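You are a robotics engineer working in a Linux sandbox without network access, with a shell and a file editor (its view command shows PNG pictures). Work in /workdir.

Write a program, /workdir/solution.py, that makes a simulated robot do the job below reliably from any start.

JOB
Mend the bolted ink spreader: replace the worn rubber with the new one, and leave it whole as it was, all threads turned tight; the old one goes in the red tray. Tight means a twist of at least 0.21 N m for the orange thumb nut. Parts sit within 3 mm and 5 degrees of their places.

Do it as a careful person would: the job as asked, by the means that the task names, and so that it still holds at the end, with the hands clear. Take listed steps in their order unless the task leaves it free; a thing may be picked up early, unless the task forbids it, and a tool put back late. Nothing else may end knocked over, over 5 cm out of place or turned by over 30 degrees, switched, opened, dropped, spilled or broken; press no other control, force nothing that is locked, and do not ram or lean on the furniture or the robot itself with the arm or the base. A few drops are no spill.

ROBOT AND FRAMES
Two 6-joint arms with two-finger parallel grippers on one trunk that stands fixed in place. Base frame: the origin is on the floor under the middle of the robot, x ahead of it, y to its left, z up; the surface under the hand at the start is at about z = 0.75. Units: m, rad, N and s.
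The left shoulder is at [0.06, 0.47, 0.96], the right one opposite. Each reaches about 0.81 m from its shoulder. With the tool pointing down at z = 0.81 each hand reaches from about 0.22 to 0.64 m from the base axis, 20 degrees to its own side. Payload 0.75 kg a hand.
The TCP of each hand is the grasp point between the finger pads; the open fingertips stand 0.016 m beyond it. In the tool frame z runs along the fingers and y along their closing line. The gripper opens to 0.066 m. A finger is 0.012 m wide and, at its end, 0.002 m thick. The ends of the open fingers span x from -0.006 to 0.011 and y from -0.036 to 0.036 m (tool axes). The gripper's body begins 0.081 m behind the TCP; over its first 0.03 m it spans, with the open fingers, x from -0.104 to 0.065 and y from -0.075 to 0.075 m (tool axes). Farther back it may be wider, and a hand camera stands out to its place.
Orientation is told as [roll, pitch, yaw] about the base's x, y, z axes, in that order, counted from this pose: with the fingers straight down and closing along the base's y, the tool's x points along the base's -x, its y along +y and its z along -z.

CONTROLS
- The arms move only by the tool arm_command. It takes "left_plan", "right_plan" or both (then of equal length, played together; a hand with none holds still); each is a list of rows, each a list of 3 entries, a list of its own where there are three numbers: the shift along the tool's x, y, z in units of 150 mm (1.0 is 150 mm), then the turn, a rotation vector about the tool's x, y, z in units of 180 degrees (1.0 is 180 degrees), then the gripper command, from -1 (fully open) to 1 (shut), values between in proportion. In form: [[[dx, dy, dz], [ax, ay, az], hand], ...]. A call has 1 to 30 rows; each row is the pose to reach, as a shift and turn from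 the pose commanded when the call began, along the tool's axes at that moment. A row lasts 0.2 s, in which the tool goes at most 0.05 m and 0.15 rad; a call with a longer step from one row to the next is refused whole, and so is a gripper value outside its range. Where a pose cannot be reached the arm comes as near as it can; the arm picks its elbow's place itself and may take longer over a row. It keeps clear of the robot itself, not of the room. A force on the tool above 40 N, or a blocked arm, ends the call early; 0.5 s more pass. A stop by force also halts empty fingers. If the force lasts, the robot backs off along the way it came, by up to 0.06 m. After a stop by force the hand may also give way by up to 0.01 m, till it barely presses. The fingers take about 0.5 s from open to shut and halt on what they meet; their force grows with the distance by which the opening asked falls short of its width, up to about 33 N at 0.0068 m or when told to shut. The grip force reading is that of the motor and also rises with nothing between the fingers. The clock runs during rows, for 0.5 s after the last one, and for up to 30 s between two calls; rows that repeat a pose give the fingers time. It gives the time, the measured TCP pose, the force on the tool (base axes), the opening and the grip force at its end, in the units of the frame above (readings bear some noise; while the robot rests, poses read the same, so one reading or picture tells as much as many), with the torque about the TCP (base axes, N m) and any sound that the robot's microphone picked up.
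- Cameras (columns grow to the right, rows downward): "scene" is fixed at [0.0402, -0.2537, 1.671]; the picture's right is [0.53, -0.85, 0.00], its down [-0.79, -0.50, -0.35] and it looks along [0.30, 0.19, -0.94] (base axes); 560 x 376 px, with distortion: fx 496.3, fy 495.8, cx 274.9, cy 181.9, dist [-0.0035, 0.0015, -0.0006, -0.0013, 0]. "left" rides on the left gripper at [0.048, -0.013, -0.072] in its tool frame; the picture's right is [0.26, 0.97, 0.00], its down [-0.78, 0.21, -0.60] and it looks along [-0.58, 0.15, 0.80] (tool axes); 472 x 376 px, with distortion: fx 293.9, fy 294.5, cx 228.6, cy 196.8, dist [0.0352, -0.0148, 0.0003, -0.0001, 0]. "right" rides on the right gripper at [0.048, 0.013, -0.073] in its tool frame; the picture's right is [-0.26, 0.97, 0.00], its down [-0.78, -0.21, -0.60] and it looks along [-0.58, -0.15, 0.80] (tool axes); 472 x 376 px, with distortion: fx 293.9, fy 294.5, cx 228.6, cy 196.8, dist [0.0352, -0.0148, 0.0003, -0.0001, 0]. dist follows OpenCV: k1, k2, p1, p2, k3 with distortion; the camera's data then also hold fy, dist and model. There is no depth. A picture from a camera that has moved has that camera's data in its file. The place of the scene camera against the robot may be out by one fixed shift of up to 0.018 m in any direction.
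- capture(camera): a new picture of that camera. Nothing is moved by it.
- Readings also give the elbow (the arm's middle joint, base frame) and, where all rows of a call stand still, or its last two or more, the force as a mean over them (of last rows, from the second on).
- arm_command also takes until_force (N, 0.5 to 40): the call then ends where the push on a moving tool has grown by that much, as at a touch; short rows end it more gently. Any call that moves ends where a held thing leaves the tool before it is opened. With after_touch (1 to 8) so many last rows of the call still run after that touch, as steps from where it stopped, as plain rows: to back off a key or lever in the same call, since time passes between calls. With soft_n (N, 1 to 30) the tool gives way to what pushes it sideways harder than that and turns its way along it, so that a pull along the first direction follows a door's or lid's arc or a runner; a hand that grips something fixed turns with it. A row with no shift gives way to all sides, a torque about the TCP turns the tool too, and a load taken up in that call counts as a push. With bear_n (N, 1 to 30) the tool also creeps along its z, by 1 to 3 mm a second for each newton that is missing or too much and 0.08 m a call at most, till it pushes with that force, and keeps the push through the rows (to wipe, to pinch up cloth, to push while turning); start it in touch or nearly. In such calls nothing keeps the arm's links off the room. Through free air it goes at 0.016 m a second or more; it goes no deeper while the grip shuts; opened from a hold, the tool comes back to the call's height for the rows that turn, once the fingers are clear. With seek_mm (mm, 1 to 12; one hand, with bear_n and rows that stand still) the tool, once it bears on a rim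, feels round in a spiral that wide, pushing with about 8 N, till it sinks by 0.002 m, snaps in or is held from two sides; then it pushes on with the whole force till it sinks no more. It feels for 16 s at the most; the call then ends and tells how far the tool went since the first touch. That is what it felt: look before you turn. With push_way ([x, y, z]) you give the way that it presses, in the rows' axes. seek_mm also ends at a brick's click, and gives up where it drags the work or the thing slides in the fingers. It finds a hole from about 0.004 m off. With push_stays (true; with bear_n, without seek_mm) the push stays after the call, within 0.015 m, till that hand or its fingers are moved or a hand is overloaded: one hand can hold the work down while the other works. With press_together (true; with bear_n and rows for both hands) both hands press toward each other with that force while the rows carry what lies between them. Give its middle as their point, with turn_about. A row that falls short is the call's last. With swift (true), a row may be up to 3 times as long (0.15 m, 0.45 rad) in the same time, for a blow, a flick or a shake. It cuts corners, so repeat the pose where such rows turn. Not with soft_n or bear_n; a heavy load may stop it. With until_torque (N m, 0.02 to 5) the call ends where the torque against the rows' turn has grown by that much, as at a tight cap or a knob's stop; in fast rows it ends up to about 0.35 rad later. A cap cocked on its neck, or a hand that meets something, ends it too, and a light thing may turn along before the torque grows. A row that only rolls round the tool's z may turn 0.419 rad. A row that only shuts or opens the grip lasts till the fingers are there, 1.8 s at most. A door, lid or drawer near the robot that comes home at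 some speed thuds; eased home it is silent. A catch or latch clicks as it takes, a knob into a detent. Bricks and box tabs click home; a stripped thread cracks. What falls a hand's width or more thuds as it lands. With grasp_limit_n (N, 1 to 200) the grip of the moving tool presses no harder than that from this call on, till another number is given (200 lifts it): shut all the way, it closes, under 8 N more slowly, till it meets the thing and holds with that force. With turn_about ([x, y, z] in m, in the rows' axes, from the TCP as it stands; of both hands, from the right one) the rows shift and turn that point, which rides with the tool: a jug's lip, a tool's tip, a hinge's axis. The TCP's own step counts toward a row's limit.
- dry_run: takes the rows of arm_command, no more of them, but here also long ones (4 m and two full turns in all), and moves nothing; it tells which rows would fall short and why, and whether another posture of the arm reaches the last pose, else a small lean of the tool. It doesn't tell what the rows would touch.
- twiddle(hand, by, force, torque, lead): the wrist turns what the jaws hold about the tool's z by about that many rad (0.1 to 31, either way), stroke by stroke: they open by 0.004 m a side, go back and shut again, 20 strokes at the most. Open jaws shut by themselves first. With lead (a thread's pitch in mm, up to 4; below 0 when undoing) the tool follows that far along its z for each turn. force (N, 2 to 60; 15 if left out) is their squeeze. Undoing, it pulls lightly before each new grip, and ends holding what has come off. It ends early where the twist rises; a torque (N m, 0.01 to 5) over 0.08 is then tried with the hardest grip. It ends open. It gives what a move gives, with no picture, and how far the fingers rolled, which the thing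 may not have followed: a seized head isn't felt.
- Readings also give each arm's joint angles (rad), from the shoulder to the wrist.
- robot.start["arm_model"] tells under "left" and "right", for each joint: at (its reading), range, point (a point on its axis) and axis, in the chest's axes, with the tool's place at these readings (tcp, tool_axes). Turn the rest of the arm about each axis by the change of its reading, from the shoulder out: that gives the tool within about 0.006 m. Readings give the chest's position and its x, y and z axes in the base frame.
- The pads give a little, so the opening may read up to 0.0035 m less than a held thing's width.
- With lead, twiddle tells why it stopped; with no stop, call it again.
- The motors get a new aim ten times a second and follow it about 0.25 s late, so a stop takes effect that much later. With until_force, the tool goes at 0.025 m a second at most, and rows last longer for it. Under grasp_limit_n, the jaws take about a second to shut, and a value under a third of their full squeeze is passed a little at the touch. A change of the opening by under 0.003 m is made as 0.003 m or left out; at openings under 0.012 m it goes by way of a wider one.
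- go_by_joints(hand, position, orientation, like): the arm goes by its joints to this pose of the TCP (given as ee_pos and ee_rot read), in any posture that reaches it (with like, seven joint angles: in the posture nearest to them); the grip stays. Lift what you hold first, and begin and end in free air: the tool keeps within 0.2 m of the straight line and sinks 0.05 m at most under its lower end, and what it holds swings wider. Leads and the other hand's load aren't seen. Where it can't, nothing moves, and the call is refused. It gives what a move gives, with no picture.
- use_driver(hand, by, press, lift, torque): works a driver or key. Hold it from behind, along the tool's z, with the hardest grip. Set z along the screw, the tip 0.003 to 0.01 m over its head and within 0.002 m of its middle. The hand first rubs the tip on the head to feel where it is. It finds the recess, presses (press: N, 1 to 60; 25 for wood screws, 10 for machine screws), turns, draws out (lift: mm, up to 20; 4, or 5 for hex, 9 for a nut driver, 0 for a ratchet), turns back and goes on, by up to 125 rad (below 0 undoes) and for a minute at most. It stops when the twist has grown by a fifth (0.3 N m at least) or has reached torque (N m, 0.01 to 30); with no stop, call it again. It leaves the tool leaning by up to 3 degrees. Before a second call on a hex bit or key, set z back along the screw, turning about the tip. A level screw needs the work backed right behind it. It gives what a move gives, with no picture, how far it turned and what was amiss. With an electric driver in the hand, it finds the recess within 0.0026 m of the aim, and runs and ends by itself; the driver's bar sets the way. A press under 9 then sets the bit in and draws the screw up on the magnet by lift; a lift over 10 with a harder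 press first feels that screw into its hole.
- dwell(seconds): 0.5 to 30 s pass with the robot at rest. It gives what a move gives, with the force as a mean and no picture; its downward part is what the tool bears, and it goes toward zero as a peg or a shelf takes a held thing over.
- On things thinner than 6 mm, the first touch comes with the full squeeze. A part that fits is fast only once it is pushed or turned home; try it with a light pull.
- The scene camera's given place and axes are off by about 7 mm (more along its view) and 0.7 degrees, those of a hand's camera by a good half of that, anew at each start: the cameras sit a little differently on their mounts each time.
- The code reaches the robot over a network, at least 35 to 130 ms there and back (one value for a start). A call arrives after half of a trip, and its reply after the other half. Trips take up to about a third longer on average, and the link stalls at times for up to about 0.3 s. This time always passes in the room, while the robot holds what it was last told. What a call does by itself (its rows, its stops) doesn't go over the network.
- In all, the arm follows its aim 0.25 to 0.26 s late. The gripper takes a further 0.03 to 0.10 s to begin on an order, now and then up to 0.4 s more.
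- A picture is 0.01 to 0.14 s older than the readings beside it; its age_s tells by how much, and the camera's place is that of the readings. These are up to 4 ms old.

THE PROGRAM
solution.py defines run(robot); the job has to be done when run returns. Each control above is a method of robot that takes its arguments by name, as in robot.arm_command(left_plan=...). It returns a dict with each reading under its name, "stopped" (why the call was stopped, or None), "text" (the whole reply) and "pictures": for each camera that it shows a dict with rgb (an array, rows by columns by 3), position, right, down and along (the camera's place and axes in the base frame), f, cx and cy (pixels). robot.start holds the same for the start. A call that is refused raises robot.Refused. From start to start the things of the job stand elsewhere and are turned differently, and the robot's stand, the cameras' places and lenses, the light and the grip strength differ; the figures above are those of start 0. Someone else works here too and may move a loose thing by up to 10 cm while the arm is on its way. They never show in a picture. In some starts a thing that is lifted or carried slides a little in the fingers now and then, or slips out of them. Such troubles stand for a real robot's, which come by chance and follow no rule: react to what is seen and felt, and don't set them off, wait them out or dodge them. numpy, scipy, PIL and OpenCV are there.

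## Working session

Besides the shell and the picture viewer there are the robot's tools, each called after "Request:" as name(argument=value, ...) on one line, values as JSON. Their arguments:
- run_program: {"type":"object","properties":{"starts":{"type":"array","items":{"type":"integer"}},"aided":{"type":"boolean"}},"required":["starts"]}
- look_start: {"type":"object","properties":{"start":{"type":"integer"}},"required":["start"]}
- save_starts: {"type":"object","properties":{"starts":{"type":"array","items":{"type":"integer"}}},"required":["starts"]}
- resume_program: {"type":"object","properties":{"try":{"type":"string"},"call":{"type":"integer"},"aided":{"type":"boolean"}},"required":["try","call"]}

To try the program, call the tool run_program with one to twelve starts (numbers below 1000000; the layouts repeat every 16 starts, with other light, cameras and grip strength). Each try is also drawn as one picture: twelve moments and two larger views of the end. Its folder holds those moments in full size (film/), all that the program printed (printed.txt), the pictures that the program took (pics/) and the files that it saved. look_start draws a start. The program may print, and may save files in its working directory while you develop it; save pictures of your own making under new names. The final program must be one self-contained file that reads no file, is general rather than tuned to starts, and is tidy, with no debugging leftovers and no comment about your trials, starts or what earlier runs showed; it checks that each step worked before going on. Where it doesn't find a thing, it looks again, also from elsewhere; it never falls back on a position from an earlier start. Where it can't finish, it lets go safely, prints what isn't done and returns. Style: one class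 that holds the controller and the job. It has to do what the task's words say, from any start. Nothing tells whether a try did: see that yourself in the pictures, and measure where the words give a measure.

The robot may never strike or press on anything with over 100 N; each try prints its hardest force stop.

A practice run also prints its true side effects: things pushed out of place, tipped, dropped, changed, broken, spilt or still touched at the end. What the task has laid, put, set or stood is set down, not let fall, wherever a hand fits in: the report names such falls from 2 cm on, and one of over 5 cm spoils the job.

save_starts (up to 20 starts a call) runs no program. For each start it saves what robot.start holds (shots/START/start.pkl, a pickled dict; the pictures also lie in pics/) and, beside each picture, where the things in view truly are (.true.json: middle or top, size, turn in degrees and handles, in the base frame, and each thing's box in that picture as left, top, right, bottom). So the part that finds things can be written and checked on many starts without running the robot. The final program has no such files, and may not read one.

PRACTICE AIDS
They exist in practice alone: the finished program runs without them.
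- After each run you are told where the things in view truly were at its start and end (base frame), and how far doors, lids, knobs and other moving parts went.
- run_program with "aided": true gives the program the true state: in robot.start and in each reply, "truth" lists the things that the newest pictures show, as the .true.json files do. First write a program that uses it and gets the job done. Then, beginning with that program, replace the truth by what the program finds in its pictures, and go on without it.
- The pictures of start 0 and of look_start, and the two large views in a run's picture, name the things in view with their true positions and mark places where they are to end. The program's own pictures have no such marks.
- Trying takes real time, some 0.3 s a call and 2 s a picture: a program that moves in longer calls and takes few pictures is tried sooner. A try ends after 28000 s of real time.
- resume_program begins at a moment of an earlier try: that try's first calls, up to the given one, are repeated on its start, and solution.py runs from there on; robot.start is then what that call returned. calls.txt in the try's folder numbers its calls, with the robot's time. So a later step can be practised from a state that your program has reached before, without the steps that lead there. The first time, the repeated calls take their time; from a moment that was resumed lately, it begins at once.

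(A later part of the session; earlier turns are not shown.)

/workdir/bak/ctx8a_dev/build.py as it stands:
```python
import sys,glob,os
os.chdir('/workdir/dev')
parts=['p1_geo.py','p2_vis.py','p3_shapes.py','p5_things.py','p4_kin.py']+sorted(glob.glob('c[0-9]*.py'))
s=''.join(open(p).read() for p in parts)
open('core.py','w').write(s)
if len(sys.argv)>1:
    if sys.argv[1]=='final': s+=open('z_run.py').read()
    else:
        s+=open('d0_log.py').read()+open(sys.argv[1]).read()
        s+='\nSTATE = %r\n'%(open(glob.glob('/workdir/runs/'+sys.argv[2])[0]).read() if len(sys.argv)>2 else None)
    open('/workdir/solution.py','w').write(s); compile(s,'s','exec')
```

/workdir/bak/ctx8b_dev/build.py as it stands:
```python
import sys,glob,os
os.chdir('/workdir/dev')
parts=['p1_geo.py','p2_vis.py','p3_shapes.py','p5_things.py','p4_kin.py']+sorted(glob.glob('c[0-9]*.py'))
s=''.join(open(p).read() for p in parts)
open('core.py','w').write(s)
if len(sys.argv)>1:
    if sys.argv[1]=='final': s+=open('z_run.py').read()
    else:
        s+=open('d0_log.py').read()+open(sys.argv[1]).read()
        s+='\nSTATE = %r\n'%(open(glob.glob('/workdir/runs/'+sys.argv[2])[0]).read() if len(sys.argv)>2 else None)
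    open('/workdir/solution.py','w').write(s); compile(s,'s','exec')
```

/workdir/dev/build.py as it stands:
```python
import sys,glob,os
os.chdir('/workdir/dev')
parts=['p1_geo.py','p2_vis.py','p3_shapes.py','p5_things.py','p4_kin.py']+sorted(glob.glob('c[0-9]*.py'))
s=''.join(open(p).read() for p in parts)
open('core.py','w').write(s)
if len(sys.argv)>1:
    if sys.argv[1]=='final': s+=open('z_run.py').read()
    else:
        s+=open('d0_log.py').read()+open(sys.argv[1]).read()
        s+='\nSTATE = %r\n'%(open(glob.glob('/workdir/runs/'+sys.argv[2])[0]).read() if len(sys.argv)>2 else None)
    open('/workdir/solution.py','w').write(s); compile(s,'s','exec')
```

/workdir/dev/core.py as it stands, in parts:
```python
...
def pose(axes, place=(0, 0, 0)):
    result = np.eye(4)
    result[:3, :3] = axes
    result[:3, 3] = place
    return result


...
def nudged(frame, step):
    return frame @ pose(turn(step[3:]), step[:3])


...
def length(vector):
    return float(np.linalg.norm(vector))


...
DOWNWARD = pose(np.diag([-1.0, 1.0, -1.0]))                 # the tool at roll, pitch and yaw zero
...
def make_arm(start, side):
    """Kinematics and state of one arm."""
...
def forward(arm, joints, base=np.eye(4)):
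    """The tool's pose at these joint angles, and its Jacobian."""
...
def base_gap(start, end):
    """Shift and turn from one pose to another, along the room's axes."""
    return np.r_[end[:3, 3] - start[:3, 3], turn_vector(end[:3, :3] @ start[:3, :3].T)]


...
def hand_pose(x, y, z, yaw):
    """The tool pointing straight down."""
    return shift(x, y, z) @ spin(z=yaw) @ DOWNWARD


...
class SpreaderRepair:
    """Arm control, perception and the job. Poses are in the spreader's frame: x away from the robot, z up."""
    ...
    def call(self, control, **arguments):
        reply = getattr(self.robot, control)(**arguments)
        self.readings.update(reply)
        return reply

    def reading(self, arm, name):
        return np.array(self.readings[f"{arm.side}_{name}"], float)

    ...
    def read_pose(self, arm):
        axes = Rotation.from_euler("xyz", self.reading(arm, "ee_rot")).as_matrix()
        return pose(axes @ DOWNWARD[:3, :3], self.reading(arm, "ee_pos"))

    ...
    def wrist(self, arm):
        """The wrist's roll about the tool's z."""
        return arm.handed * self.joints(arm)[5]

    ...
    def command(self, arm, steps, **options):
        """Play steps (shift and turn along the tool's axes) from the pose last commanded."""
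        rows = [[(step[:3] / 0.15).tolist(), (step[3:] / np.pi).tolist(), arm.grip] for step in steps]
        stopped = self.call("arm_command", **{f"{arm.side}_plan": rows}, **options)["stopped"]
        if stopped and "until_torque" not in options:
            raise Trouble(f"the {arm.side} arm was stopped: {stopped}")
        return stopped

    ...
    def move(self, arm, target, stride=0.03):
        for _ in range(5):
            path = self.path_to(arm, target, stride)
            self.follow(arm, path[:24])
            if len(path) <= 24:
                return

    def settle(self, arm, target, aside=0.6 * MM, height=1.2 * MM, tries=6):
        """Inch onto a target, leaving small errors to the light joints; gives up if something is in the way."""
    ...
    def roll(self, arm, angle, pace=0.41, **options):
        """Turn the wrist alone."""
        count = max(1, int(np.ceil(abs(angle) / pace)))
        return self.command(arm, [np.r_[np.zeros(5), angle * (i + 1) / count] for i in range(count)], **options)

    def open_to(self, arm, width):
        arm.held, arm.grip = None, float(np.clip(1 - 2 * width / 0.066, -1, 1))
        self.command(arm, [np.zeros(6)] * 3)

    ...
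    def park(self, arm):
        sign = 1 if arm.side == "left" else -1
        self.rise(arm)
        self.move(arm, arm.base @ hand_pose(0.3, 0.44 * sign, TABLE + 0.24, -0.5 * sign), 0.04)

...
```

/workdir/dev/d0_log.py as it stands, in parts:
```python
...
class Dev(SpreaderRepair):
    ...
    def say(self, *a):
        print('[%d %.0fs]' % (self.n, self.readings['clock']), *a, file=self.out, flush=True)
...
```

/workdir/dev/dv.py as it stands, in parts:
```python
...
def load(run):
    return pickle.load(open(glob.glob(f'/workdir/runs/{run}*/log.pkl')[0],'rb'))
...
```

Request:
run_program(starts=[135,143], aided=true)

```text
start 135: the program ran to its end; ended at 607 s after 322 calls; force stops 0; side effects: none; picture: runs/035_start135/film.png
truly, at the start (base frame, m): new rubber middle [0.396, 0.272, 0.77], turned 68.0 degrees; clamp bar middle [0.455, 0.04, 0.789], turned -90.0 degrees; orange thumb nut middle [0.455, 0.04, 0.802], turned -90.0 degrees; worn rubber middle [0.444, 0.04, 0.779], turned -90.0 degrees; red tray top [0.436, -0.19, 0.754], turned -72.0 degrees; red tray middle [0.436, -0.19, 0.764], turned -72.0 degrees; spreader handle middle [0.486, 0.04, 0.783], turned -90.0 degrees; spreader jig middle [0.475, 0.04, 0.762], turned -90.0 degrees; spares board middle [0.436, 0.278, 0.758], turned -91.0 degrees; spreader leaflet middle [0.685, 0.01, 0.883], turned -90.0 degrees
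truly, at the end (base frame, m): new rubber middle [0.445, 0.04, 0.779], turned -91.0 degrees; clamp bar middle [0.455, 0.039, 0.789], turned -91.0 degrees; orange thumb nut middle [0.455, 0.04, 0.802], turned -91.0 degrees; worn rubber middle [0.435, -0.19, 0.758], turned -162.0 degrees; cardboard sheet middle [0.425, -0.54, 0.752], turned -90.0 degrees; masking tape wad middle [0.482, -0.515, 0.758], turned -115.0 degrees; spares board middle [0.436, 0.278, 0.758], turned -91.0 degrees; rubber band middle [0.508, -0.381, 0.751], turned -90.0 degrees; rubber band middle [0.53, -0.455, 0.754], turned -90.0 degrees; rubber band middle [0.532, -0.451, 0.752], turned -90.0 degrees; rubber band middle [0.539, -0.45, 0.755], turned -90.0 degrees; rubber band middle [0.538, -0.449, 0.751], turned -90.0 degrees; cardboard disc middle [0.533, -0.51, 0.751], turned -90.0 degrees; cord offcut middle [0.561, -0.382, 0.752]; cloth scrap middle [0.576, 0.458, 0.751], its own corners [[0.549, 0.504, 0.751], [0.554, 0.441, 0.751], [0.593, 0.414, 0.751], [0.613, 0.474, 0.751]], 100% lying open; jar lid middle [0.614, -0.426, 0.813], turned -90.0 degrees
The spreader is mended and the worn rubber lies in the red tray.
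calls 322 clock 607.3 real 1398

start 143: the program ran to its end; ended at 765 s after 418 calls; force stops 11, the hardest at 49 N; side effects: sq handle was pushed out of place; picture: runs/035_start143/film.png
truly, at the start (base frame, m): new rubber middle [0.391, 0.273, 0.771], turned -111.0 degrees; clamp bar middle [0.405, -0.01, 0.789], turned -90.0 degrees; orange thumb nut middle [0.405, -0.01, 0.802], turned -90.0 degrees; worn rubber middle [0.394, -0.01, 0.779], turned -90.0 degrees; red tray top [0.389, -0.212, 0.754], turned -89.0 degrees; red tray middle [0.389, -0.212, 0.764], turned -89.0 degrees; spreader handle middle [0.436, -0.01, 0.783], turned -90.0 degrees; spreader jig middle [0.425, -0.01, 0.762], turned -90.0 degrees; spreader leaflet middle [0.635, -0.04, 0.883], turned -90.0 degrees; spares board middle [0.41, 0.25, 0.758], turned -92.0 degrees; rubber band middle [0.458, -0.431, 0.751], turned -90.0 degrees; cord offcut middle [0.511, -0.432, 0.752]; jar lid middle [0.564, -0.476, 0.813], turned -90.0 degrees; pigment jar middle [0.564, -0.476, 0.784], turned -90.0 degrees; rubber band middle [0.489, -0.5, 0.755], turned -90.0 degrees; rubber band middle [0.488, -0.499, 0.751], turned -90.0 degrees
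truly, at the end (base frame, m): new rubber middle [0.309, -0.08, 0.774], turned 175.0 degrees; clamp bar middle [0.306, -0.09, 0.783], turned 174.0 degrees; orange thumb nut middle [0.304, -0.09, 0.8], turned 81.0 degrees; worn rubber middle [0.4, -0.234, 0.758], turned -174.0 degrees; red tray top [0.401, -0.232, 0.754], turned -84.0 degrees; rubber band middle [0.458, -0.431, 0.751], turned -90.0 degrees; cardboard sheet middle [0.375, -0.59, 0.752], turned -90.0 degrees; masking tape wad middle [0.432, -0.565, 0.758], turned -115.0 degrees; rubber band middle [0.48, -0.505, 0.754], turned -90.0 degrees; rubber band middle [0.482, -0.501, 0.752], turned -90.0 degrees; rubber band middle [0.489, -0.5, 0.755], turned -90.0 degrees; rubber band middle [0.488, -0.499, 0.751], turned -90.0 degrees; cord offcut middle [0.511, -0.432, 0.752]; jar lid middle [0.564, -0.476, 0.813], turned -90.0 degrees; red tray middle [0.401, -0.232, 0.764], turned -84.0 degrees; bottle cap middle [0.554, -0.603, 0.89], turned -162.0 degrees
234 the thumb nut is not between the fingers
302 the thumb nut is not seen on the stud
321 the left arm was stopped: stopped in row 5 (left hand): the arm was blocked; the commanded pose is now the measured one
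332 the spreader is not seen
334 the left arm was stopped: stopped in row 4 (left hand): the force on the tool passed its limit at 40 N (the readings are from after the stop); the com
342 the left arm was stopped: stopped in row 4 (left hand): the force on the tool passed its limit at 43 N (the readings are from after the stop); the com
349 the left arm was stopped: stopped in row 6 (left hand): the force on the tool passed its limit at 49 N (the readings are from after the stop); the com
356 the left arm was stopped: stopped in row 7 (left hand): the force on the tool passed its limit at 43 N (the readings are from after the stop); the com
363 the left arm was stopped: stopped in row 3 (left hand): the force on the tool passed its limit at 47 N (the readings are from after the stop); the com
370 the left arm was stopped: stopped in row 6 (left hand): the force on the tool passed its limit at 47 N (the readings are from after the stop); the com
377 the left arm was stopped: stopped in row 4 (left hand): the force on the tool passed its limit at 47 N (the readings are from after the stop); the com
384 the left arm was stopped: stopped in row 6 (left hand): the force on the tool passed its limit at 48 N (the readings are from after the stop); the com
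390 the left arm was stopped: stopped in row 7 (left hand): the force on the tool passed its limit at 41 N (the readings are from after the stop); the com
397 the left arm was stopped: stopped in row 4 (left hand): the force on the tool passed its limit at 44 N (the readings are from after the stop); the com
404 the left arm was stopped: stopped in row 5 (left hand): the force on the tool passed its limit at 45 N (the readings are from after the stop); the com
Not done: screw the thumb nut on tight; check the whole spreader
calls 418 clock 764.9 real 1941
```

```bash
cd /workdir; cp bak/final_033.py solution.py; awk '/MARK s09/{f=1} f' runs/035_start143/dev.txt | sed 's/the commanded pose is now the measured one//' | cut -c1-210 | head -105
```

```text
[222 444s] MARK s09
[222 444s] PLAN thumb nut -> spreader ('right', array([ 0.,  0., 19.]), array([ 0.,  0., -1.]), array([0., 1., 0.]))
[224 454s] move [-99. 456. 238.] l [-2.55  0.39 -2.09 -5.01 -0.92  2.96] q6 0.27 F [-0.5  0.4 -1.1] M [-0.01 -0.11 -0.01] w 39.6 0.0
[225 458s] move [-13. -25. 131.] r [ -1.    -1.8   -7.61 -18.53   3.3    7.11] q6 -0.16 F [-2.9 -3.9  0.2] M [ 0.1  -0.02 -0.01] w 61.7 0.1
[226 458s]   sight spreader 0.83 0.74 0.97 [ 0.8  -1.04  0.28] [-0.19 -1.23 -1.08] err [ 0.07 -1.51  1.24] tilt 0
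[227 460s] move [-106.  -81.   84.] r [ 1.33 -1.54 -4.41 -3.35  3.95 -7.37] q6 0.18 F [-0.5 -1.4 -1.4] M [ 0.09 -0.09  0.01] w 61.7 0.0
[228 460s]   sight thumb nut 0.87 0.87 1.00 [-100.05  -75.2     0.71] [ -1.12   0.09 135.43] err [-1.16  0.85  0.71] tilt 0
[230 463s] move [-100.  -75.   34.] r [ 0.88  3.41  2.8   7.29 -0.71  1.13] q6 0.20 F [-0.8 -1.7 -0.7] M [ 0.13 -0.08  0.02] w 43.6 0.0
[231 465s] settle x1 r [-0.51 -0.48  0.28 -3.91  0.3   0.86] q6 0.20 F [ 0.7  0.5 -1.4] M [ 0.01  0.03 -0.02] w 43.6 0.0
[232 466s] move [-100.  -75.   20.] r [-0.66 -0.62 -1.14  0.75 -1.94  2.44] q6 0.20 F [-0.2 -1.1 -1.5] M [-0.02  0.01 -0.02] w 43.6 0.0
[233 468s] settle x1 r [-0.16  0.59  0.34  2.19 -0.36  0.64] q6 0.20 F [ 0.6  0.7 -0.2] M [ 0.01 -0.04 -0.01] w 43.6 0.1
[234 468s]   sight thumb nut NONE
[234 468s] TROUBLE the thumb nut is not between the fingers
[237 473s] move [-101.  -74.   86.] r [-0.05  0.52 -0.93  4.06 -0.85 -6.52] q6 0.20 F [0.4 1.4 0.2] M [-0.01  0.    0.01] w 55.8 0.1
[238 476s] move [-100. -145.  205.] r [ 0.24  0.46  1.86  0.1  -0.66  3.15] q6 -0.70 F [1.1 1.8 0.6] M [-0.11  0.05  0.02] w 55.8 0.0
[239 476s]   sight thumb nut 0.84 0.84 1.00 [-95.57 -11.69   0.64] [-0.   -1.83 36.75] err [-1.81 -0.77  0.63] tilt 0
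[239 476s] PLAN thumb nut -> spreader ('left', array([ 0.,  0., 19.]), array([ 0.,  0., -1.]), array([-0.71,  0.71,  0.  ]))
[240 480s] move [  3. -31. 131.] r [-0.57  0.03  1.3  -4.11  1.96 -1.64] q6 -0.70 F [ 1.2 -0.5  0.3] M [-0.04  0.06 -0.01] w 55.8 0.1
[241 480s]   sight spreader 0.82 0.76 1.00 [ 0.71  0.17 -1.28] [ 0.9  -0.65 -0.92] err [ 0.32 -0.85 -0.63] tilt 0
[242 484s] move [-112. -420.  237.] r [-4.26 -3.65 -6.76 20.39  2.17 -1.12] q6 -0.42 F [-0.8  0.2 -0.6] M [-0.04 -0.09  0.  ] w 55.8 0.0
[243 489s] move [-106.  -10.   84.] l [ 0.44  6.4  -6.72 25.15 -1.32 -3.87] q6 -1.11 F [-1.4  5.4 -0.3] M [-0.11 -0.05 -0.01] w 39.6 0.1
[244 489s]   sight thumb nut 0.88 0.88 1.00 [-94.21 -11.68   0.14] [-0.32 -0.92 39.  ] err [-0.35 -0.68  0.14] tilt 0
[246 493s] move [-95. -12.  33.] l [ 2.07 -1.91 -2.32 -2.05  3.06  4.06] q6 -1.12 F [ 1.3 -1.8  0.2] M [0.06 0.04 0.02] w 43.6 0.0
[249 497s] settle x3 l [ 0.02  1.11 -0.48  8.12  4.55 -1.81] q6 -1.12 F [ 0.3  0.1 -0.6] M [-0.02  0.01 -0.03] w 43.6 0.1
[250 499s] move [-95. -12.  19.] l [ 0.91 -0.65  0.83 -4.04 -1.62 -0.62] q6 -1.12 F [-0.3  0.2  0.2] M [ 0.02 -0.02  0.02] w 43.6 0.1
[251 500s] settle x1 l [ 0.49 -0.52  0.13 -4.84 -0.83  0.51] q6 -1.12 F [ 0.8 -2.1 -0.6] M [ 0.01 -0.01 -0.01] w 43.6 0.0
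[252 500s]   sight thumb nut 0.91 0.91 1.00 [-94.09 -12.02  -0.13] [-0.2  -0.61 39.06] err [-0.18 -1.02 -0.13] tilt 0
[253 502s] shut l [-94.26 -11.91  19.68] q6 -1.12 F [ 0.1 -1.2  0.2] M [0.07 0.   0.03] w 27.1 12.6
[254 505s] move [-94. -12.  90.] l [-1.24  0.74 -1.66  0.83 -0.11  0.76] q6 -1.12 F [-1.3  1.5 -1.2] M [0.09 0.04 0.03] w 27.1 12.5
[255 505s]   held thumb nut 0.93 0.75 [ 0.06  0.09 19.53] up [ -0.35  -0.4  -57.3 ] err [-0.31 -0.16 -0.18] tilt 0
[256 508s] move [  0.  20. 148.] l [ 1.73 -1.39  1.92 -2.11  5.46  5.23] q6 -1.03 F [ 2.5 -3.7  1.5] M [ 0.16  0.05 -0.01] w 27.1 12.4
[257 508s]   held thumb nut 0.83 0.67 [ 0.11  0.21 19.58] up [ -0.59  -0.77 -57.29] err [-0.15  0.13  0.88] tilt 1
[257 508s]   sight spreader 0.84 0.71 1.00 [ 0.12 -0.19  0.27] [ 0.09 -0.23 -1.02] err [-0.02 -0.79  0.7 ] tilt 0
[258 510s] move [-0. -0. 84.] l [-2.09 -0.21 -4.72  7.06 -0.1  -4.84] q6 -1.04 F [ 4.9 -6.8 -0.3] M [0.12 0.04 0.01] w 27.1 12.4
[259 511s] move [-0. -0. 78.] l [ 1.43 -0.12  0.87 -1.65 -5.36 -1.3 ] q6 -1.04 F [ 5.2 -8.2  0. ] M [ 0.12  0.04 -0.04] w 27.1 12.5
[261 514s] settle x2 l [-0.36 -0.33  1.14 -4.19  1.48  2.35] q6 -1.04 F [-2.3  3.7 -0.3] M [-0.12 -0.09 -0.04] w 27.1 12.4
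[268 524s]    trace (1.3 -1.0 10.6) (1.4 0.4 12.4) (1.1 -0.0 9.2) (1.2 -0.3 10.2) (-0.1 -0.6 9.8) (-0.8 0.8 2.3) (-0.4 0.2 2.0)
[268 524s] creep [-0. -0. 68.] None l [-0.38  0.18  1.97 -1.41 -1.42  1.3 ] q6 -1.04 F [-2.7  4.3 -0.8] M [-0.02 -0.13  0.  ] w 27.1 12.7
[270 527s] move [-1. -0. 86.] l [-0.14  0.49 -4.14  6.79  5.42 -3.01] q6 -1.04 F [-2.3  3.5 -1.1] M [-0.02 -0.06 -0.04] w 44.2 0.1
[271 527s]   sight thumb nut 0.87 0.87 1.00 [-0.31  0.44 51.08] [ 0.42 -0.61 43.61] err [-0.37  0.36  1.08] tilt 0
[273 530s] move [-0.  0. 88.] l [-0.11 -1.95  7.92 -9.65 -8.1  -0.62] q6 -1.04 F [ 0.6 -1.8  1. ] M [0.06 0.08 0.01] w 44.2 0.0
[274 530s]   sight thumb nut 0.89 0.89 1.00 [ 0.03  0.15 50.36] [ 0.16 -0.98 43.55] err [-0.08  0.08  0.36] tilt 0
[276 533s] roll -1.71 None l [-0.98 -0.7  93.43] q6 -2.74 F [-4.2  6.3 -0.3] M [-0.11 -0.06 -0.01] w 40.3 0.1
[277 535s] move [ 0.  0. 69.] l [-0.91 -1.03 -3.21 -1.51 -0.7   1.98] q6 -2.75 F [-0.4  0.9  0.3] M [-0.05 -0.06  0.  ] w 40.3 0.0
[281 540s] settle x4 l [-0.35  1.    0.97  4.1   1.14 -0.87] q6 -2.74 F [-0.3  1.1 -0.9] M [-0.01  0.03  0.01] w 40.3 0.2
[282 543s] shut l [ 0.78  1.51 69.56] q6 -2.74 F [ 3.1 -5.2  0.8] M [0.16 0.08 0.  ] w 26.4 12.8
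[283 544s] move [ 1.  2. 68.] l [ 0.63 -0.71  3.75 -0.67 -2.23 -0.36] q6 -2.74 F [ 1.5 -1.5  1.3] M [0.14 0.03 0.01] w 26.4 12.9
[284 548s] arm_command {'until_torque': 0.1} STOP: None | left joints allow a turn about the tool's z of: [0.175, -5.76]
[284 548s] roll 5.50 None l [ 0.12  0.74 69.59] q6 2.75 F [ 2.8 -4.8 -0.2] M [ 0.1  -0.03  0.03] w 25.7 14.2
[286 553s] roll -5.51 None l [ 1.93  2.29 67.94] q6 -2.74 F [ 1.9 -3.1 -0.5] M [-0.04 -0.05  0.  ] w 39.6 0.1
[287 554s] settle x1 l [ 0.42 -0.09 -0.17 -1.65 -0.61  1.86] q6 -2.75 F [ 1.7 -2.7  0.1] M [-0.05 -0.1  -0.02] w 39.6 0.0
[288 556s] shut l [-0.31  1.46 65.7 ] q6 -2.75 F [ 0.4 -0.8  0.1] M [-0.1  -0.08  0.01] w 25.7 12.7
[289 560s] arm_command {'until_torque': 0.1} STOP: None | left joints allow a turn about the tool's z of: [0.175, -5.76]
[289 560s] roll 5.50 None l [ 1.37 -0.03 72.26] q6 2.74 F [ 1.4 -3.   1.6] M [0.01 0.2  0.05] w 25.4 16.4
[291 565s] roll -5.50 None l [ 1.2   0.02 69.34] q6 -2.74 F [ 3.2 -4.1  0.1] M [ 0.   -0.04  0.03] w 40.3 0.1
[295 571s] settle x4 l [-1.11  2.29 -3.33  8.44  5.16  4.83] q6 -2.75 F [ 4.5 -7.  -0.7] M [0.09 0.04 0.02] w 40.3 0.0
[296 572s] shut l [-0.58  3.28 60.68] q6 -2.75 F [ 3.4 -4.4  0. ] M [-0.04 -0.03 -0.01] w 25.7 12.8
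[297 576s] arm_command {'until_torque': 0.1} STOP: stopped in row 10 (left hand): the torque grew by the amount asked;  | left joints allow a turn about the tool's z of: [2.269, -3.84] / stopped in row 10 (left
[297 576s] roll 5.50 stopped in row 10 (left hand): the torque grew by the amount asked;  l [-3.39 -1.55 71.12] q6 0.80 F [ 0.  -0.6 -2.1] M [-0.04  0.02 -0.03] w 25.4 15.2
[299 579s] move [-3. -1. 86.] l [-0.78  1.02 -6.44  5.25  3.78  0.33] q6 0.80 F [ 2.1 -2.7 -1.6] M [-0.07 -0.09 -0.01] w 44.2 0.0
[300 581s] move [-3. -1. 86.] l [-0.04 -0.62  7.98 -8.41 -3.59  0.06] q6 0.80 F [-3.6  5.9 -0.6] M [-0.03 -0.09 -0.02] w 44.2 0.1
[301 582s] move [ 0.  0. 88.] l [ 1.9  -0.04 -1.2   3.39 -0.19 -0.32] q6 0.81 F [-3.5  5.9 -0.2] M [-0.07 -0.02  0.  ] w 44.2 0.1
[302 582s]   sight thumb nut 0.86 0.86 1.00 [-2.87  2.05 55.93] [ 1.55 -0.59 55.88] err [ 0.15  0.83 -0.07] tilt 2
[302 582s] TROUBLE the thumb nut is not seen on the stud
[304 585s] PLAN thumb nut -> spreader ('left', array([ 0.,  0., 19.]), array([ 0.,  0., -1.]), array([ 1., -0.,  0.]))
[305 587s] move [  3.  10. 120.] l [ 0.52  1.43 -3.82 -0.85 -0.8  -0.82] q6 1.12 F [ 2.9 -4.9  0.1] M [ 0.    0.05 -0.01] w 56.4 0.0
[306 587s]   sight thumb nut 0.87 0.87 1.00 [-2.88  1.94 55.87] [ 1.   -0.85 56.44] err [ 0.08  0.77 -0.13] tilt 2
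[308 590s] move [-3.  1. 89.] l [-0.89 -1.35  5.5   3.75 -2.11 -1.84] q6 1.08 F [-6.8  7.9 -1. ] M [-0.06 -0.06 -0.02] w 43.6 0.1
[309 592s] settle x1 l [ 0.08  1.09 -1.76  7.1   4.4  -0.51] q6 1.09 F [-4.7  7.2  0.3] M [-0.12 -0.06 -0.02] w 43.6 0.1
[310 594s] move [-3.  2. 75.] l [ 1.83 -0.63 -0.99 -4.06 -5.58  0.66] q6 1.09 F [ 3.5 -5.   0.5] M [ 0.08  0.07 -0.02] w 43.6 0.1
[315 600s] settle x5 l [ 0.79 -1.22  0.55 -4.26 -3.42  0.01] q6 1.09 F [ 2.3 -1.9  0.1] M [0.11 0.01 0.  ] w 43.6 0.1
[316 600s]   sight thumb nut 0.87 0.87 1.00 [-2.65  1.92 55.72] [ 1.24 -1.08 56.65] err [ 0.3   0.71 -0.29] tilt 2
[317 603s] shut l [-1.84  0.33 77.79] q6 1.09 F [-2.7  4.1 -0.1] M [-0.01 -0.12  0.01] w 27.1 15.7
[318 605s] move [-2.  0. 93.] l [-0.83  0.95 -9.18  6.45  5.48  0.81] q6 1.09 F [ 5.5 -6.5 -3.7] M [0.13 0.11 0.  ] w 27.1 16.1
[319 606s] move [-2.  0. 93.] l [-0.68  0.52  0.82  5.93  4.71  1.18] q6 1.09 F [-3.4  4.9 -4.3] M [-0.11 -0.04 -0.02] w 27.1 16.1
[320 606s]   held thumb nut 0.89 0.73 [ 0.53 -0.13 21.7 ] up [ -0.24   1.12 -57.29] err [-0.19  0.54 -0.32] tilt 2
[321 608s] arm_command {} STOP: stopped in row 5 (left hand): the arm was blocked;  | left joints allow a turn about the tool's z of: [1.745, -4.189] / stops so far: 1 / stopped in row 5 (left hand): the arm wa
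[321 608s] TROUBLE the left arm was stopped: stopped in row 5 (left hand): the arm was blocked; 
[323 611s] move [-68.  65.  93.] l [ -4.14   4.68 -12.04  22.76   9.26  -1.65] q6 1.25 F [ 0.7 -2.2 -4.4] M [0.1  0.07 0.  ] w 25.7 14.3
[324 612s] move [-68.  65.  93.] l [-0.6  -0.29 -0.6   4.47  3.77 -3.69] q6 1.25 F [-1.1  2.  -5.6] M [-0.06 -0.01  0.  ] w 25.4 13.4
[325 614s] move [-61.  60. 120.] l [  1.7   -1.     3.74 -10.26  -4.12  -3.26] q6 1.26 F [ 1.8 -4.2 -3.8] M [ 0.14  0.14 -0.01] w 25.4 13.7
[326 614s]   held thumb nut 0.95 0.71 [-3.05  0.58 16.56] up [  9.23  -2.98 -56.47] err [ 0.04 -0.99 -0.14] tilt 11
[326 614s]   sight spreader NONE
[327 616s] move [ 45.  60. 115.] l [ 2.6   0.11  4.16 -7.28  0.26  7.85] q6 1.16 F [-5.2  8.1 -4.3] M [-0.09  0.01 -0.03] w 25.4 14.0
[328 616s]   held thumb nut 0.93 0.69 [-3.18  0.5  16.62] up [  9.78  -2.41 -56.41] err [-0.53  0.73  0.63] tilt 1
[328 616s]   sight spreader NONE
[329 619s] move [-60.  -0. 145.] l [ -4.89   3.23 -33.53  55.44  25.04  -6.89] q6 0.95 F [  8.9 -16.1  -6.5] M [ 0.1   0.08 -0.02] w 25.4 13.4
[330 619s]   held thumb nut 0.85 0.64 [-3.13  0.47 16.5 ] up [  9.78  -2.36 -56.41] err [-0.21  0.47 -0.27] tilt 3
[330 619s]   sight spreader NONE
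[331 621s] move [30. 40. 85.] l [  2.46  -3.87  24.4  -46.63 -18.31   6.52] q6 1.10 F [ 4.6 -5.6 -3.3] M [0.05 0.03 0.02] w 25.4 13.8
[332 621s]   held thumb nut 0.91 0.68 [-3.23  0.5  16.61] up [ 10.03  -2.39 -56.36] err [-0.49  0.38  0.51] tilt 3
[332 621s]   sight spreader NONE
[332 621s] TROUBLE the spreader is not seen
[334 624s] arm_command {} STOP: stopped in row 4 (left hand): the force on the tool passed its limit at 40 N (the readings are from after the stop);  | left joints allow a turn about the tool's z of: [1.745, -4
[334 624s] TROUBLE the left arm was stopped: stopped in row 4 (left hand): the force on the tool passed its limit at 40 N (the readings are from after the stop); 
[336 627s] move [ 8. 43. 89.] l [-0.24  1.93 -7.14 11.96  5.66  2.44] q6 1.33 F [-4.3  6.3 -3.6] M [-0.09  0.01 -0.03] w 25.4 13.5
[337 628s] move [ 8. 43. 89.] l [-0.48  1.72 -8.99  8.8   5.9  -2.28] q6 1.33 F [-0.3 -0.3 -5. ] M [-0.04 -0.04  0.  ] w 25.4 13.9
[338 630s] move [ 8. 43. 89.] l [ 1.03 -0.62  5.21 -5.54 -3.31  3.65] q6 1.33 F [-3.   4.1 -3.8] M [-0.11  0.02 -0.02] w 25.4 13.5
[339 634s] move [-100.  -75.   85.] l [-0.07  0.04 -1.69  6.79 -8.62 -4.21] q6 2.34 F [ 2.3 -5.1 -2.7] M [0.17 0.   0.02] w 25.4 13.7
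[340 636s] move [-100.  -75.   29.] l [  6.01  -8.11  30.69 -45.06 -19.68   7.3 ] q6 2.32 F [-5.  12.5 14.3] M [-0.2   0.09 -0.07] w 26.1 15.7
[341 637s] settle x1 l [  6.23  -8.59  30.13 -52.24 -25.47   2.48] q6 2.32 F [-2.3  2.8 25.1] M [-0.24  0.07 -0.07] w 25.7 15.6
[342 638s] arm_command {} STOP: stopped in row 4 (left hand): the force on the tool passed its limit at 43 N (the readings are from after the stop);  | left hand out of reach, approached as far as the arm can: 
[342 638s] TROUBLE the left arm was stopped: stopped in row 4 (left hand): the force on the tool passed its limit at 43 N (the readings are from after the stop); 
[344 641s] move [-94. -85.  88.] l [ -2.06   4.81 -13.33  26.51  11.01  -1.14] q6 2.33 F [-1.1  4.1 -4.7] M [ 0.   -0.04 -0.04] w 25.7 15.1
[345 643s] move [-94. -85.  88.] l [ 0.32 -1.43 -0.23 -2.67 -1.47 -1.78] q6 2.33 F [ 1.8 -6.5 -4. ] M [ 0.14 -0.02  0.04] w 25.7 14.9
```

```bash
cd /workdir/dev; cat > t48.py <<'E'
import sys,pickle,glob
from core import *
np.set_printoptions(precision=1, suppress=True, linewidth=200)
def rp(r,s):
    return pose(Rotation.from_euler('xyz',r[s+'_ee_rot']).as_matrix()@DOWNWARD[:3,:3],r[s+'_ee_pos'])
def track(run):
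    log=pickle.load(open(f'/workdir/runs/{run}/log.pkl','rb'))
    start=pickle.load(open(sorted(glob.glob('/workdir/shots/*/start.pkl'))[0],'rb'))
    arms={s:make_arm(start,s) for s in('left','right')}
    for a in arms.values(): a.base=np.eye(4)
    cmd={}; out=[]; prev=None
    for n,c,k,r in log:
        if c=='arm_command':
            s='left' if 'left_plan' in k else 'right'; a=arms[s]; rows=k[s+'_plan']
            if s not in cmd: cmd[s]=None
            last=np.r_[np.array(rows[-1][0])*.15,np.array(rows[-1][1])*np.pi]
            m=rp(r,s)
            if cmd[s] is None: cmd[s]=nudged(rp(prev,s),last) if prev else m
            else: cmd[s]=nudged(cmd[s],last)
            if r['stopped'] or 'bear_n' in k: cmd[s]=m
            q=np.array(r[s+'_joint angles'])[a.used]
            f,J=forward(a,q)
            e=base_gap(cmd[s],m); dq=np.linalg.solve(J,e)
            out.append(dict(n=n,s=s,rows=len(rows),last=last,e=e,dq=dq,m=m,F=np.array(r[s+'_contact_force']),M=np.array(r[s+'_torque']),q=q,J=J,w=r[s+'_grip_width'],stop=bool(r['stopped']),t=r['clock'],k=k))
        if 'left_ee_pos' in r: prev=r
    return out
if __name__=='__main__':
    for o in track(sys.argv[1]):
        if int(sys.argv[2])<=o['n']<=int(sys.argv[3]):
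            tau=o['J'].T@np.r_[o['F'],o['M']]
            print(o['n'],o['s'][0],'%2d'%o['rows'],'cmd dz %5.1f roll %4.1f'%(-o['last'][2]*1e3,o['last'][5]),'z %.1f'%(o['m'][2,3]*1e3-750),'m-c',o['e'][:3]*1e3,'dq',o['dq']*1e3,'tau',(tau*10).round(),'w%.0f'%(o['w']*1e3),'STOP'*o['stop'])
E
python3 t48.py 035_start143 268 302
```

```text
268 l  4 cmd dz  -2.7 roll  0.0 z 67.7 m-c [  0.8   3.5 -11.4] dq [ -0.6  23.8  -8.9 -11.8   6.4   2.8] tau [-2. 11. 14. -1.  9. -0.] w27 
269 l  3 cmd dz  -0.0 roll  0.0 z 67.7 m-c [  0.5   3.2 -11.4] dq [ -0.5  25.7 -12.7 -10.    9.3   2.6] tau [ 1. 12. 10. -0.  4. -0.] w44 
270 l  5 cmd dz  16.6 roll -0.0 z 80.2 m-c [  0.5   3.4 -15.6] dq [ -0.9  38.8 -24.5  -8.8  16.5  -1.2] tau [-0. 11. 13. -0.  8. -0.] w44 
272 l  3 cmd dz  -0.0 roll  0.0 z 81.5 m-c [  0.5   2.9 -14.3] dq [ -0.8  38.1 -27.6  -7.7  18.5  -1.4] tau [ 1. 14. 15.  0.  9.  0.] w44 
273 l  4 cmd dz   4.5 roll -0.0 z 94.1 m-c [ 0.5  0.6 -6.3] dq [  2.   30.1 -38.5  -9.9  26.    0. ] tau [ 3. -7. -6.  1. -3.  0.] w44 
275 l  3 cmd dz  -0.0 roll  0.0 z 92.9 m-c [ 1.1 -0.2 -7.5] dq [  2.   27.2 -28.5 -10.3  11.7   0.4] tau [  2. -13. -15.   1. -10.  -0.] w40 
276 l  5 cmd dz  -0.0 roll -1.7 z 91.1 m-c [-0.2  1.5 -9.3] dq [  2.1  27.3 -23.   -9.7  16.3  -5.8] tau [-1. 10. 16.  0. 14. -0.] w40 
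277 l  7 cmd dz -24.1 roll  0.0 z 63.8 m-c [ -1.2   1.2 -12.4] dq [  3.5  28.2 -14.3  -8.7   5.1  -1.6] tau [-1. -1.  1. -1.  1.  0.] w40 
278 l  4 cmd dz   2.5 roll  0.0 z 65.5 m-c [ -1.5   2.1 -13.2] dq [  3.8  29.7 -14.7 -11.    9.1   0. ] tau [ 1.  0. -3.  1. -4.  0.] w40 
279 l  4 cmd dz   1.3 roll  0.0 z 70.2 m-c [-0.4  0.3 -9.9] dq [  4.2  31.8 -29.8 -11.7  15.2   1.7] tau [1. 1. 6. 0. 7. 0.] w40 
280 l  4 cmd dz  -2.4 roll  0.0 z 62.7 m-c [ -1.5   1.  -14.9] dq [  4.6  40.5 -30.4 -10.2  15.    1.8] tau [ 1. -2. -8. -0. -7.  0.] w40 
281 l  4 cmd dz   3.5 roll  0.0 z 68.1 m-c [ -1.6   1.8 -13.1] dq [  4.5  31.3 -18.2 -11.9  11.9   1.3] tau [-2.  7.  5. -0.  2.  0.] w40 
282 l  3 cmd dz  -0.0 roll  0.0 z 67.5 m-c [ -0.7   2.3 -13.7] dq [  1.7  29.7 -13.   -8.8   6.2  -1.6] tau [  3. -12. -15.   0. -10.  -0.] w26 
283 l  4 cmd dz  -1.5 roll  0.0 z 69.7 m-c [ -0.1   1.6 -10. ] dq [  2.   29.6 -25.3  -9.8  15.9  -1.5] tau [-2. -9. -8. -1. -3.  0.] w26 
284 l 14 cmd dz  -0.0 roll  5.5 z 67.3 m-c [ -1.1   1.5 -12.4] dq [  2.7  31.  -19.9  -7.4  11.1   4.9] tau [  2.  -6. -12.  -0. -10.   0.] w26 
285 l  3 cmd dz  -0.0 roll  0.0 z 71.0 m-c [-0.1  1.3 -8.7] dq [  2.4  34.8 -39.8 -10.   28.2   2.2] tau [ 1. 16. 21.  1. 15.  0.] w40 
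286 l 14 cmd dz  -0.0 roll -5.5 z 65.7 m-c [  0.8   2.8 -14. ] dq [  0.2  35.9 -24.2 -11.7  12.4  -5.6] tau [ 1. -3. -8.  0. -8.  0.] w40 
287 l  4 cmd dz   0.5 roll -0.0 z 66.0 m-c [  0.4   2.5 -14.2] dq [  0.6  32.  -15.9 -10.7   5.2  -2.9] tau [ 1. -6. -9. -0. -7. -0.] w40 
288 l  3 cmd dz  -0.0 roll  0.0 z 63.4 m-c [ -0.1   4.  -16.8] dq [-0.7 32.9 -9.  -8.9  3.5 -4.5] tau [ 1. -3. -4.  0. -3.  0.] w26 
289 l 14 cmd dz  -0.0 roll  5.5 z 70.1 m-c [  1.5   2.4 -10.1] dq [ -2.3  34.3 -34.3  -6.   21.7   5.3] tau [  3. -13. -11.   3.  -5.   1.] w25 
290 l  3 cmd dz  -0.0 roll  0.0 z 71.2 m-c [ 1.6  2.6 -9. ] dq [ -1.7  34.  -37.4  -8.7  26.1   2.1] tau [4. 5. 9. 2. 8. 0.] w40 
291 l 14 cmd dz  -0.0 roll -5.5 z 67.0 m-c [  1.3   2.4 -13.2] dq [ -1.4  35.  -25.3  -8.1  11.1  -6.4] tau [ -2.  -8. -13.  -1. -11.   0.] w40 
292 l  4 cmd dz  -1.3 roll  0.0 z 65.6 m-c [ -0.2   3.7 -13.2] dq [ -0.5  34.2 -23.6  -8.3  19.5  -6.8] tau [-2. 14. 15.  0. 10. -0.] w40 
293 l  4 cmd dz  -0.1 roll -0.0 z 62.1 m-c [ -0.5   3.5 -16.7] dq [ -0.1  34.2 -12.1  -7.7   5.2  -5. ] tau [  7.  -2.  -9.   2. -10.   0.] w40 
294 l  4 cmd dz   2.6 roll  0.0 z 67.4 m-c [  0.3   2.7 -14. ] dq [ -0.4  33.4 -19.7  -7.4   9.8  -7.4] tau [-1.  4. -1. -1. -5. -0.] w40 
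295 l  4 cmd dz  -1.5 roll -0.0 z 61.9 m-c [ -0.9   5.1 -17.9] dq [-0.9 33.6 -6.8 -8.1  6.8 -1.7] tau [  2.  -7. -17.   0. -16.   0.] w40 
296 l  3 cmd dz  -0.0 roll  0.0 z 58.5 m-c [ -0.5   5.9 -21.3] dq [ -1.6  34.1   3.9 -10.1  -5.2  -1.4] tau [ -1.  -9. -14.  -1. -12.  -0.] w26 
297 l 14 cmd dz  -0.0 roll  5.5 z 68.7 m-c [0. 0. 0.] dq [-0.  0.  0.  0. -0. -0.] tau [ 2. 12.  5.  1. -1. -0.] w25 STOP
298 l  3 cmd dz  -0.0 roll  0.0 z 68.6 m-c [ 0.3  0.8 -0.1] dq [ 0.1 -2.4  5.2 -3.8 -1.9  5.6] tau [-1.  9. 14.  0. 11. -0.] w44 
299 l  5 cmd dz  15.1 roll -0.0 z 77.3 m-c [-0.5  1.6 -6.6] dq [ 0.4  5.4 11.3 -3.8 -8.7  6.4] tau [-1.  4. -4. -1. -8. -0.] w44 
300 l  4 cmd dz   6.4 roll -0.0 z 91.9 m-c [-0.5  1.   1.5] dq [  0.4 -11.6  17.7  -2.   -7.2   5.9] tau [-2. 11. 16. -1. 13. -0.] w44 
301 l  4 cmd dz  -6.0 roll  0.0 z 84.8 m-c [1.6 0.8 0.3] dq [ -1.6   5.3 -11.3  -3.9   7.9   3.6] tau [-3.  9. 15. -1. 13.  0.] w44 
```

```bash
cd /workdir/dev; cat > t49.py <<'E'
from t48 import *
import os
for f in sorted(glob.glob('/workdir/runs/0[123]*/log.pkl')):
    run=f.split('/')[-2]
    if int(run[:3])<16: continue
    try: T=track(run)
    except Exception as e: continue
    for s in ('left','right'):
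        L=[o for o in T if o['s']==s]
        idx=[i for i,o in enumerate(L) if abs(o['last'][5])>5 and length(o['last'][:3])<1e-9 and not o['stop']]
        if len(idx)<4: continue
        # still calls (open / shut) next to the strokes, and strokes with open fingers
        still=[(L[i]['m'][2,3]-L[i-1]['m'][2,3])*1e3 for j in idx for i in (j-1,j+1) if i<len(L) and length(L[i]['last'])<1e-9]
        rolls=[(L[i]['m'][2,3]-L[i-1]['m'][2,3])*1e3 for i in idx]
        q=L[idx[0]]['q']
        print(run[:3],run[9:],s[0],'q2 %.2f q3 %.2f q5 %.2f'%(q[1],q[2],q[4]),'still %.1f roll %.1f max %.1f'%(np.std(still),np.std(rolls),np.max(np.abs(rolls))),'F %.1f'%np.std([L[i]['F'][:2] for i in idx],0).max())
E
python3 t49.py | sort -k7,7n | awk '{printf "%s | ", $0; if (NR%2==0) print ""}' | sed 's/q2 //g;s/q3 //g;s/q5 //g;s/still //g;s/roll //g;s/max //g'
```

```text
035 143 l 1.06 0.64 1.40 2.3 4.7 6.7 F 0.7 | 017 20 r 1.01 0.67 1.52 0.5 1.0 2.4 F 2.8 | 
021 59 r 0.99 0.69 1.52 1.0 1.6 5.4 F 2.5 | 017 27 r 0.99 0.70 1.52 0.7 0.8 1.9 F 2.4 | 
024 36 r 1.04 0.70 1.46 0.5 1.0 2.6 F 3.2 | 024 43 r 0.99 0.70 1.52 0.5 0.8 1.7 F 2.2 | 
029 116 r 1.04 0.70 1.47 0.6 1.1 2.3 F 3.4 | 021 39 l 0.99 0.78 1.32 1.1 1.0 2.1 F 2.8 | 
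022 39 l 0.98 0.78 1.32 1.4 1.1 2.0 F 2.2 | 029 119 l 0.99 0.78 1.32 1.4 1.8 4.0 F 3.5 | 
016 23 l 0.99 0.79 1.31 0.6 1.1 3.0 F 2.9 | 021 71 l 0.98 0.79 1.31 1.0 1.8 5.1 F 2.5 | 
035 135 l 0.99 0.79 1.31 1.5 1.8 5.5 F 3.3 | 017 31 r 0.94 0.80 1.41 0.9 1.5 4.2 F 3.7 | 
035 143 r 0.95 0.80 1.41 1.0 1.9 4.6 F 1.9 | 017 18 l 0.90 0.95 1.28 1.2 1.2 2.9 F 2.9 | 
021 34 l 0.90 0.96 1.27 0.3 1.5 4.1 F 2.5 | 029 114 l 0.90 0.96 1.27 0.6 0.9 2.0 F 2.2 | 
017 24 l 0.88 1.00 1.28 0.2 0.6 1.0 F 1.7 | 024 40 l 0.88 1.00 1.28 0.4 0.8 1.5 F 2.4 | 
027 33 l 0.84 1.07 1.16 0.2 0.6 1.5 F 1.8 | 017 17 l 0.85 1.08 1.15 0.3 0.6 1.4 F 2.0 | 
017 18 r 0.84 1.08 1.18 0.1 0.6 1.3 F 1.7 | 024 33 l 0.84 1.08 1.16 0.4 0.7 1.2 F 2.5 | 
029 113 l 0.84 1.08 1.15 0.4 0.9 2.3 F 1.8 | 031 114 r 0.83 1.08 1.19 0.2 0.5 1.0 F 2.2 | 
021 34 r 0.82 1.10 1.17 0.2 0.5 0.9 F 1.6 | 017 22 l 0.70 1.25 1.14 0.3 0.5 1.1 F 1.5 | 
029 115 l 0.74 1.26 1.10 0.3 0.7 1.3 F 2.0 | 017 19 l 0.74 1.27 1.10 0.4 0.7 1.4 F 1.2 | 
021 22 l 0.74 1.27 1.08 0.2 0.6 1.1 F 1.6 | 021 38 l 0.74 1.27 1.08 0.1 0.6 1.0 F 1.5 | 
024 35 l 0.74 1.27 1.10 0.3 0.6 1.3 F 1.7 | 029 118 l 0.74 1.27 1.08 0.1 0.6 1.0 F 1.6 | 
016 21 r 0.65 1.33 1.20 0.2 0.4 1.1 F 1.3 | 032 117 r 0.69 1.34 1.16 0.1 0.4 0.8 F 1.2 | 
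024 37 r 0.69 1.35 1.14 0.2 0.5 0.9 F 1.4 | 029 117 r 0.69 1.35 1.14 0.1 0.5 1.1 F 1.2 | 
026 44 r 0.68 1.36 1.08 0.1 0.5 0.9 F 1.5 | 017 28 r 0.68 1.37 1.07 0.2 0.5 1.5 F 1.7 | 
021 60 r 0.68 1.37 1.06 0.2 0.4 0.8 F 1.9 | 024 44 r 0.69 1.37 1.08 0.2 0.4 0.9 F 1.2 | 
021 74 r 0.63 1.38 1.10 0.1 0.5 1.7 F 1.6 | 024 41 r 0.63 1.38 1.13 0.2 0.4 0.9 F 1.2 | 
028 42 r 0.67 1.38 1.06 0.2 0.4 1.3 F 1.2 | 017 26 r 0.68 1.39 1.04 0.1 0.5 0.8 F 1.5 | 
024 42 r 0.68 1.39 1.04 0.1 0.5 0.9 F 1.2 | 017 25 r 0.67 1.40 1.06 0.3 0.6 1.2 F 1.5 | 
029 112 r 0.67 1.40 1.04 0.1 0.6 1.5 F 1.5 | 016 16 r 0.67 1.41 1.04 0.1 0.4 0.9 F 1.4 | 
024 32 r 0.67 1.41 1.03 0.1 0.5 1.1 F 1.4 | 017 29 r 0.57 1.59 0.96 0.2 0.4 0.9 F 1.2 | 
021 29 r 0.57 1.59 0.96 0.1 0.5 1.1 F 0.9 | 016 30 r 0.45 1.73 0.97 0.1 0.5 1.0 F 1.0 | 
021 46 r 0.49 1.75 0.91 0.1 0.4 0.9 F 0.9 | 
```

```bash
cd /workdir/dev; cat > e26.py <<'E'
def experiment(x):
    arm = x.arms['left']; x.park(x.arms['right'])
    def st():
        p = x.read_pose(arm); q = x.reading(arm, 'joint angles')[arm.used]
        return np.r_[(p[2, 3] - .75) * 1e3, q[1] * 1e3, q[2] * 1e3, q[4] * 1e3, x.reading(arm, 'contact_force')[1]]
    def series(tag, f, n):
        S = []
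        for i in range(n): f(i); S.append(st())
        S = np.array(S); x.say(tag, '\n  z', S[:, 0].round(1), '\n  q2', S[:, 1].round(), '\n  q3', S[:, 2].round(), '\n  q5', S[:, 3].round(), '\n  Fy', S[:, 4].round())
    for px, py in ((0.397, -0.01), (0.37, 0.0)):
        T = arm.base @ hand_pose(px, py, .75 + .105, -0.5)
        x.move(arm, T); x.settle(arm, T, tries=3)
        series('dwell', lambda i: x.call('dwell', seconds=0.5), 10)
        series('rows1', lambda i: x.command(arm, [np.zeros(6)]), 12)
        series('rows3', lambda i: x.command(arm, [np.zeros(6)] * 3), 10)
        series('dwell', lambda i: x.call('dwell', seconds=0.5), 10)
        series('rows12', lambda i: x.command(arm, [np.zeros(6)] * 12), 6)
        SpreaderRepair.roll(x, arm, -2.7 - x.wrist(arm))
        series('roll', lambda i: SpreaderRepair.roll(x, arm, 5.4 * (-1) ** i), 8)
        series('grip', lambda i: x.open_to(arm, 0.04 + .02 * (i % 2)), 8)
        SpreaderRepair.roll(x, arm, - x.wrist(arm))
E
python3 build.py e26.py
```

```text
(no output)
```

Request:
run_program(starts=[143], aided=true)

```text
start 143: the program ran to its end; ended at 220 s after 141 calls; force stops 0; side effects: none; picture: runs/036_start143/film.png
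truly, at the start (base frame, m): new rubber middle [0.391, 0.273, 0.771], turned -111.0 degrees; clamp bar middle [0.405, -0.01, 0.789], turned -90.0 degrees; orange thumb nut middle [0.405, -0.01, 0.802], turned -90.0 degrees; worn rubber middle [0.394, -0.01, 0.779], turned -90.0 degrees; red tray top [0.389, -0.212, 0.754], turned -89.0 degrees; red tray middle [0.389, -0.212, 0.764], turned -89.0 degrees; spreader handle middle [0.436, -0.01, 0.783], turned -90.0 degrees; spreader jig middle [0.425, -0.01, 0.762], turned -90.0 degrees; spreader leaflet middle [0.635, -0.04, 0.883], turned -90.0 degrees; spares board middle [0.41, 0.25, 0.758], turned -92.0 degrees; rubber band middle [0.458, -0.431, 0.751], turned -90.0 degrees; cord offcut middle [0.511, -0.432, 0.752]; jar lid middle [0.564, -0.476, 0.813], turned -90.0 degrees; pigment jar middle [0.564, -0.476, 0.784], turned -90.0 degrees; rubber band middle [0.489, -0.5, 0.755], turned -90.0 degrees; rubber band middle [0.488, -0.499, 0.751], turned -90.0 degrees
truly, at the end (base frame, m): new rubber middle [0.391, 0.273, 0.771], turned -111.0 degrees; clamp bar middle [0.405, -0.01, 0.789], turned -90.0 degrees; orange thumb nut middle [0.405, -0.01, 0.802], turned -90.0 degrees; worn rubber middle [0.394, -0.01, 0.779], turned -90.0 degrees; spreader handle middle [0.436, -0.01, 0.783], turned -90.0 degrees; spreader jig middle [0.425, -0.01, 0.762], turned -90.0 degrees; red tray middle [0.389, -0.212, 0.764], turned -89.0 degrees; spreader leaflet middle [0.635, -0.04, 0.883], turned -90.0 degrees; spares board middle [0.41, 0.25, 0.758], turned -92.0 degrees; rubber band middle [0.458, -0.431, 0.751], turned -90.0 degrees; cardboard sheet middle [0.375, -0.59, 0.752], turned -90.0 degrees; masking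 tape wad middle [0.432, -0.565, 0.758], turned -115.0 degrees; rubber band middle [0.48, -0.505, 0.754], turned -90.0 degrees; rubber band middle [0.482, -0.501, 0.752], turned -90.0 degrees; rubber band middle [0.489, -0.5, 0.755], turned -90.0 degrees; rubber band middle [0.488, -0.499, 0.751], turned -90.0 degrees
calls 141 clock 220.4 real 297
```

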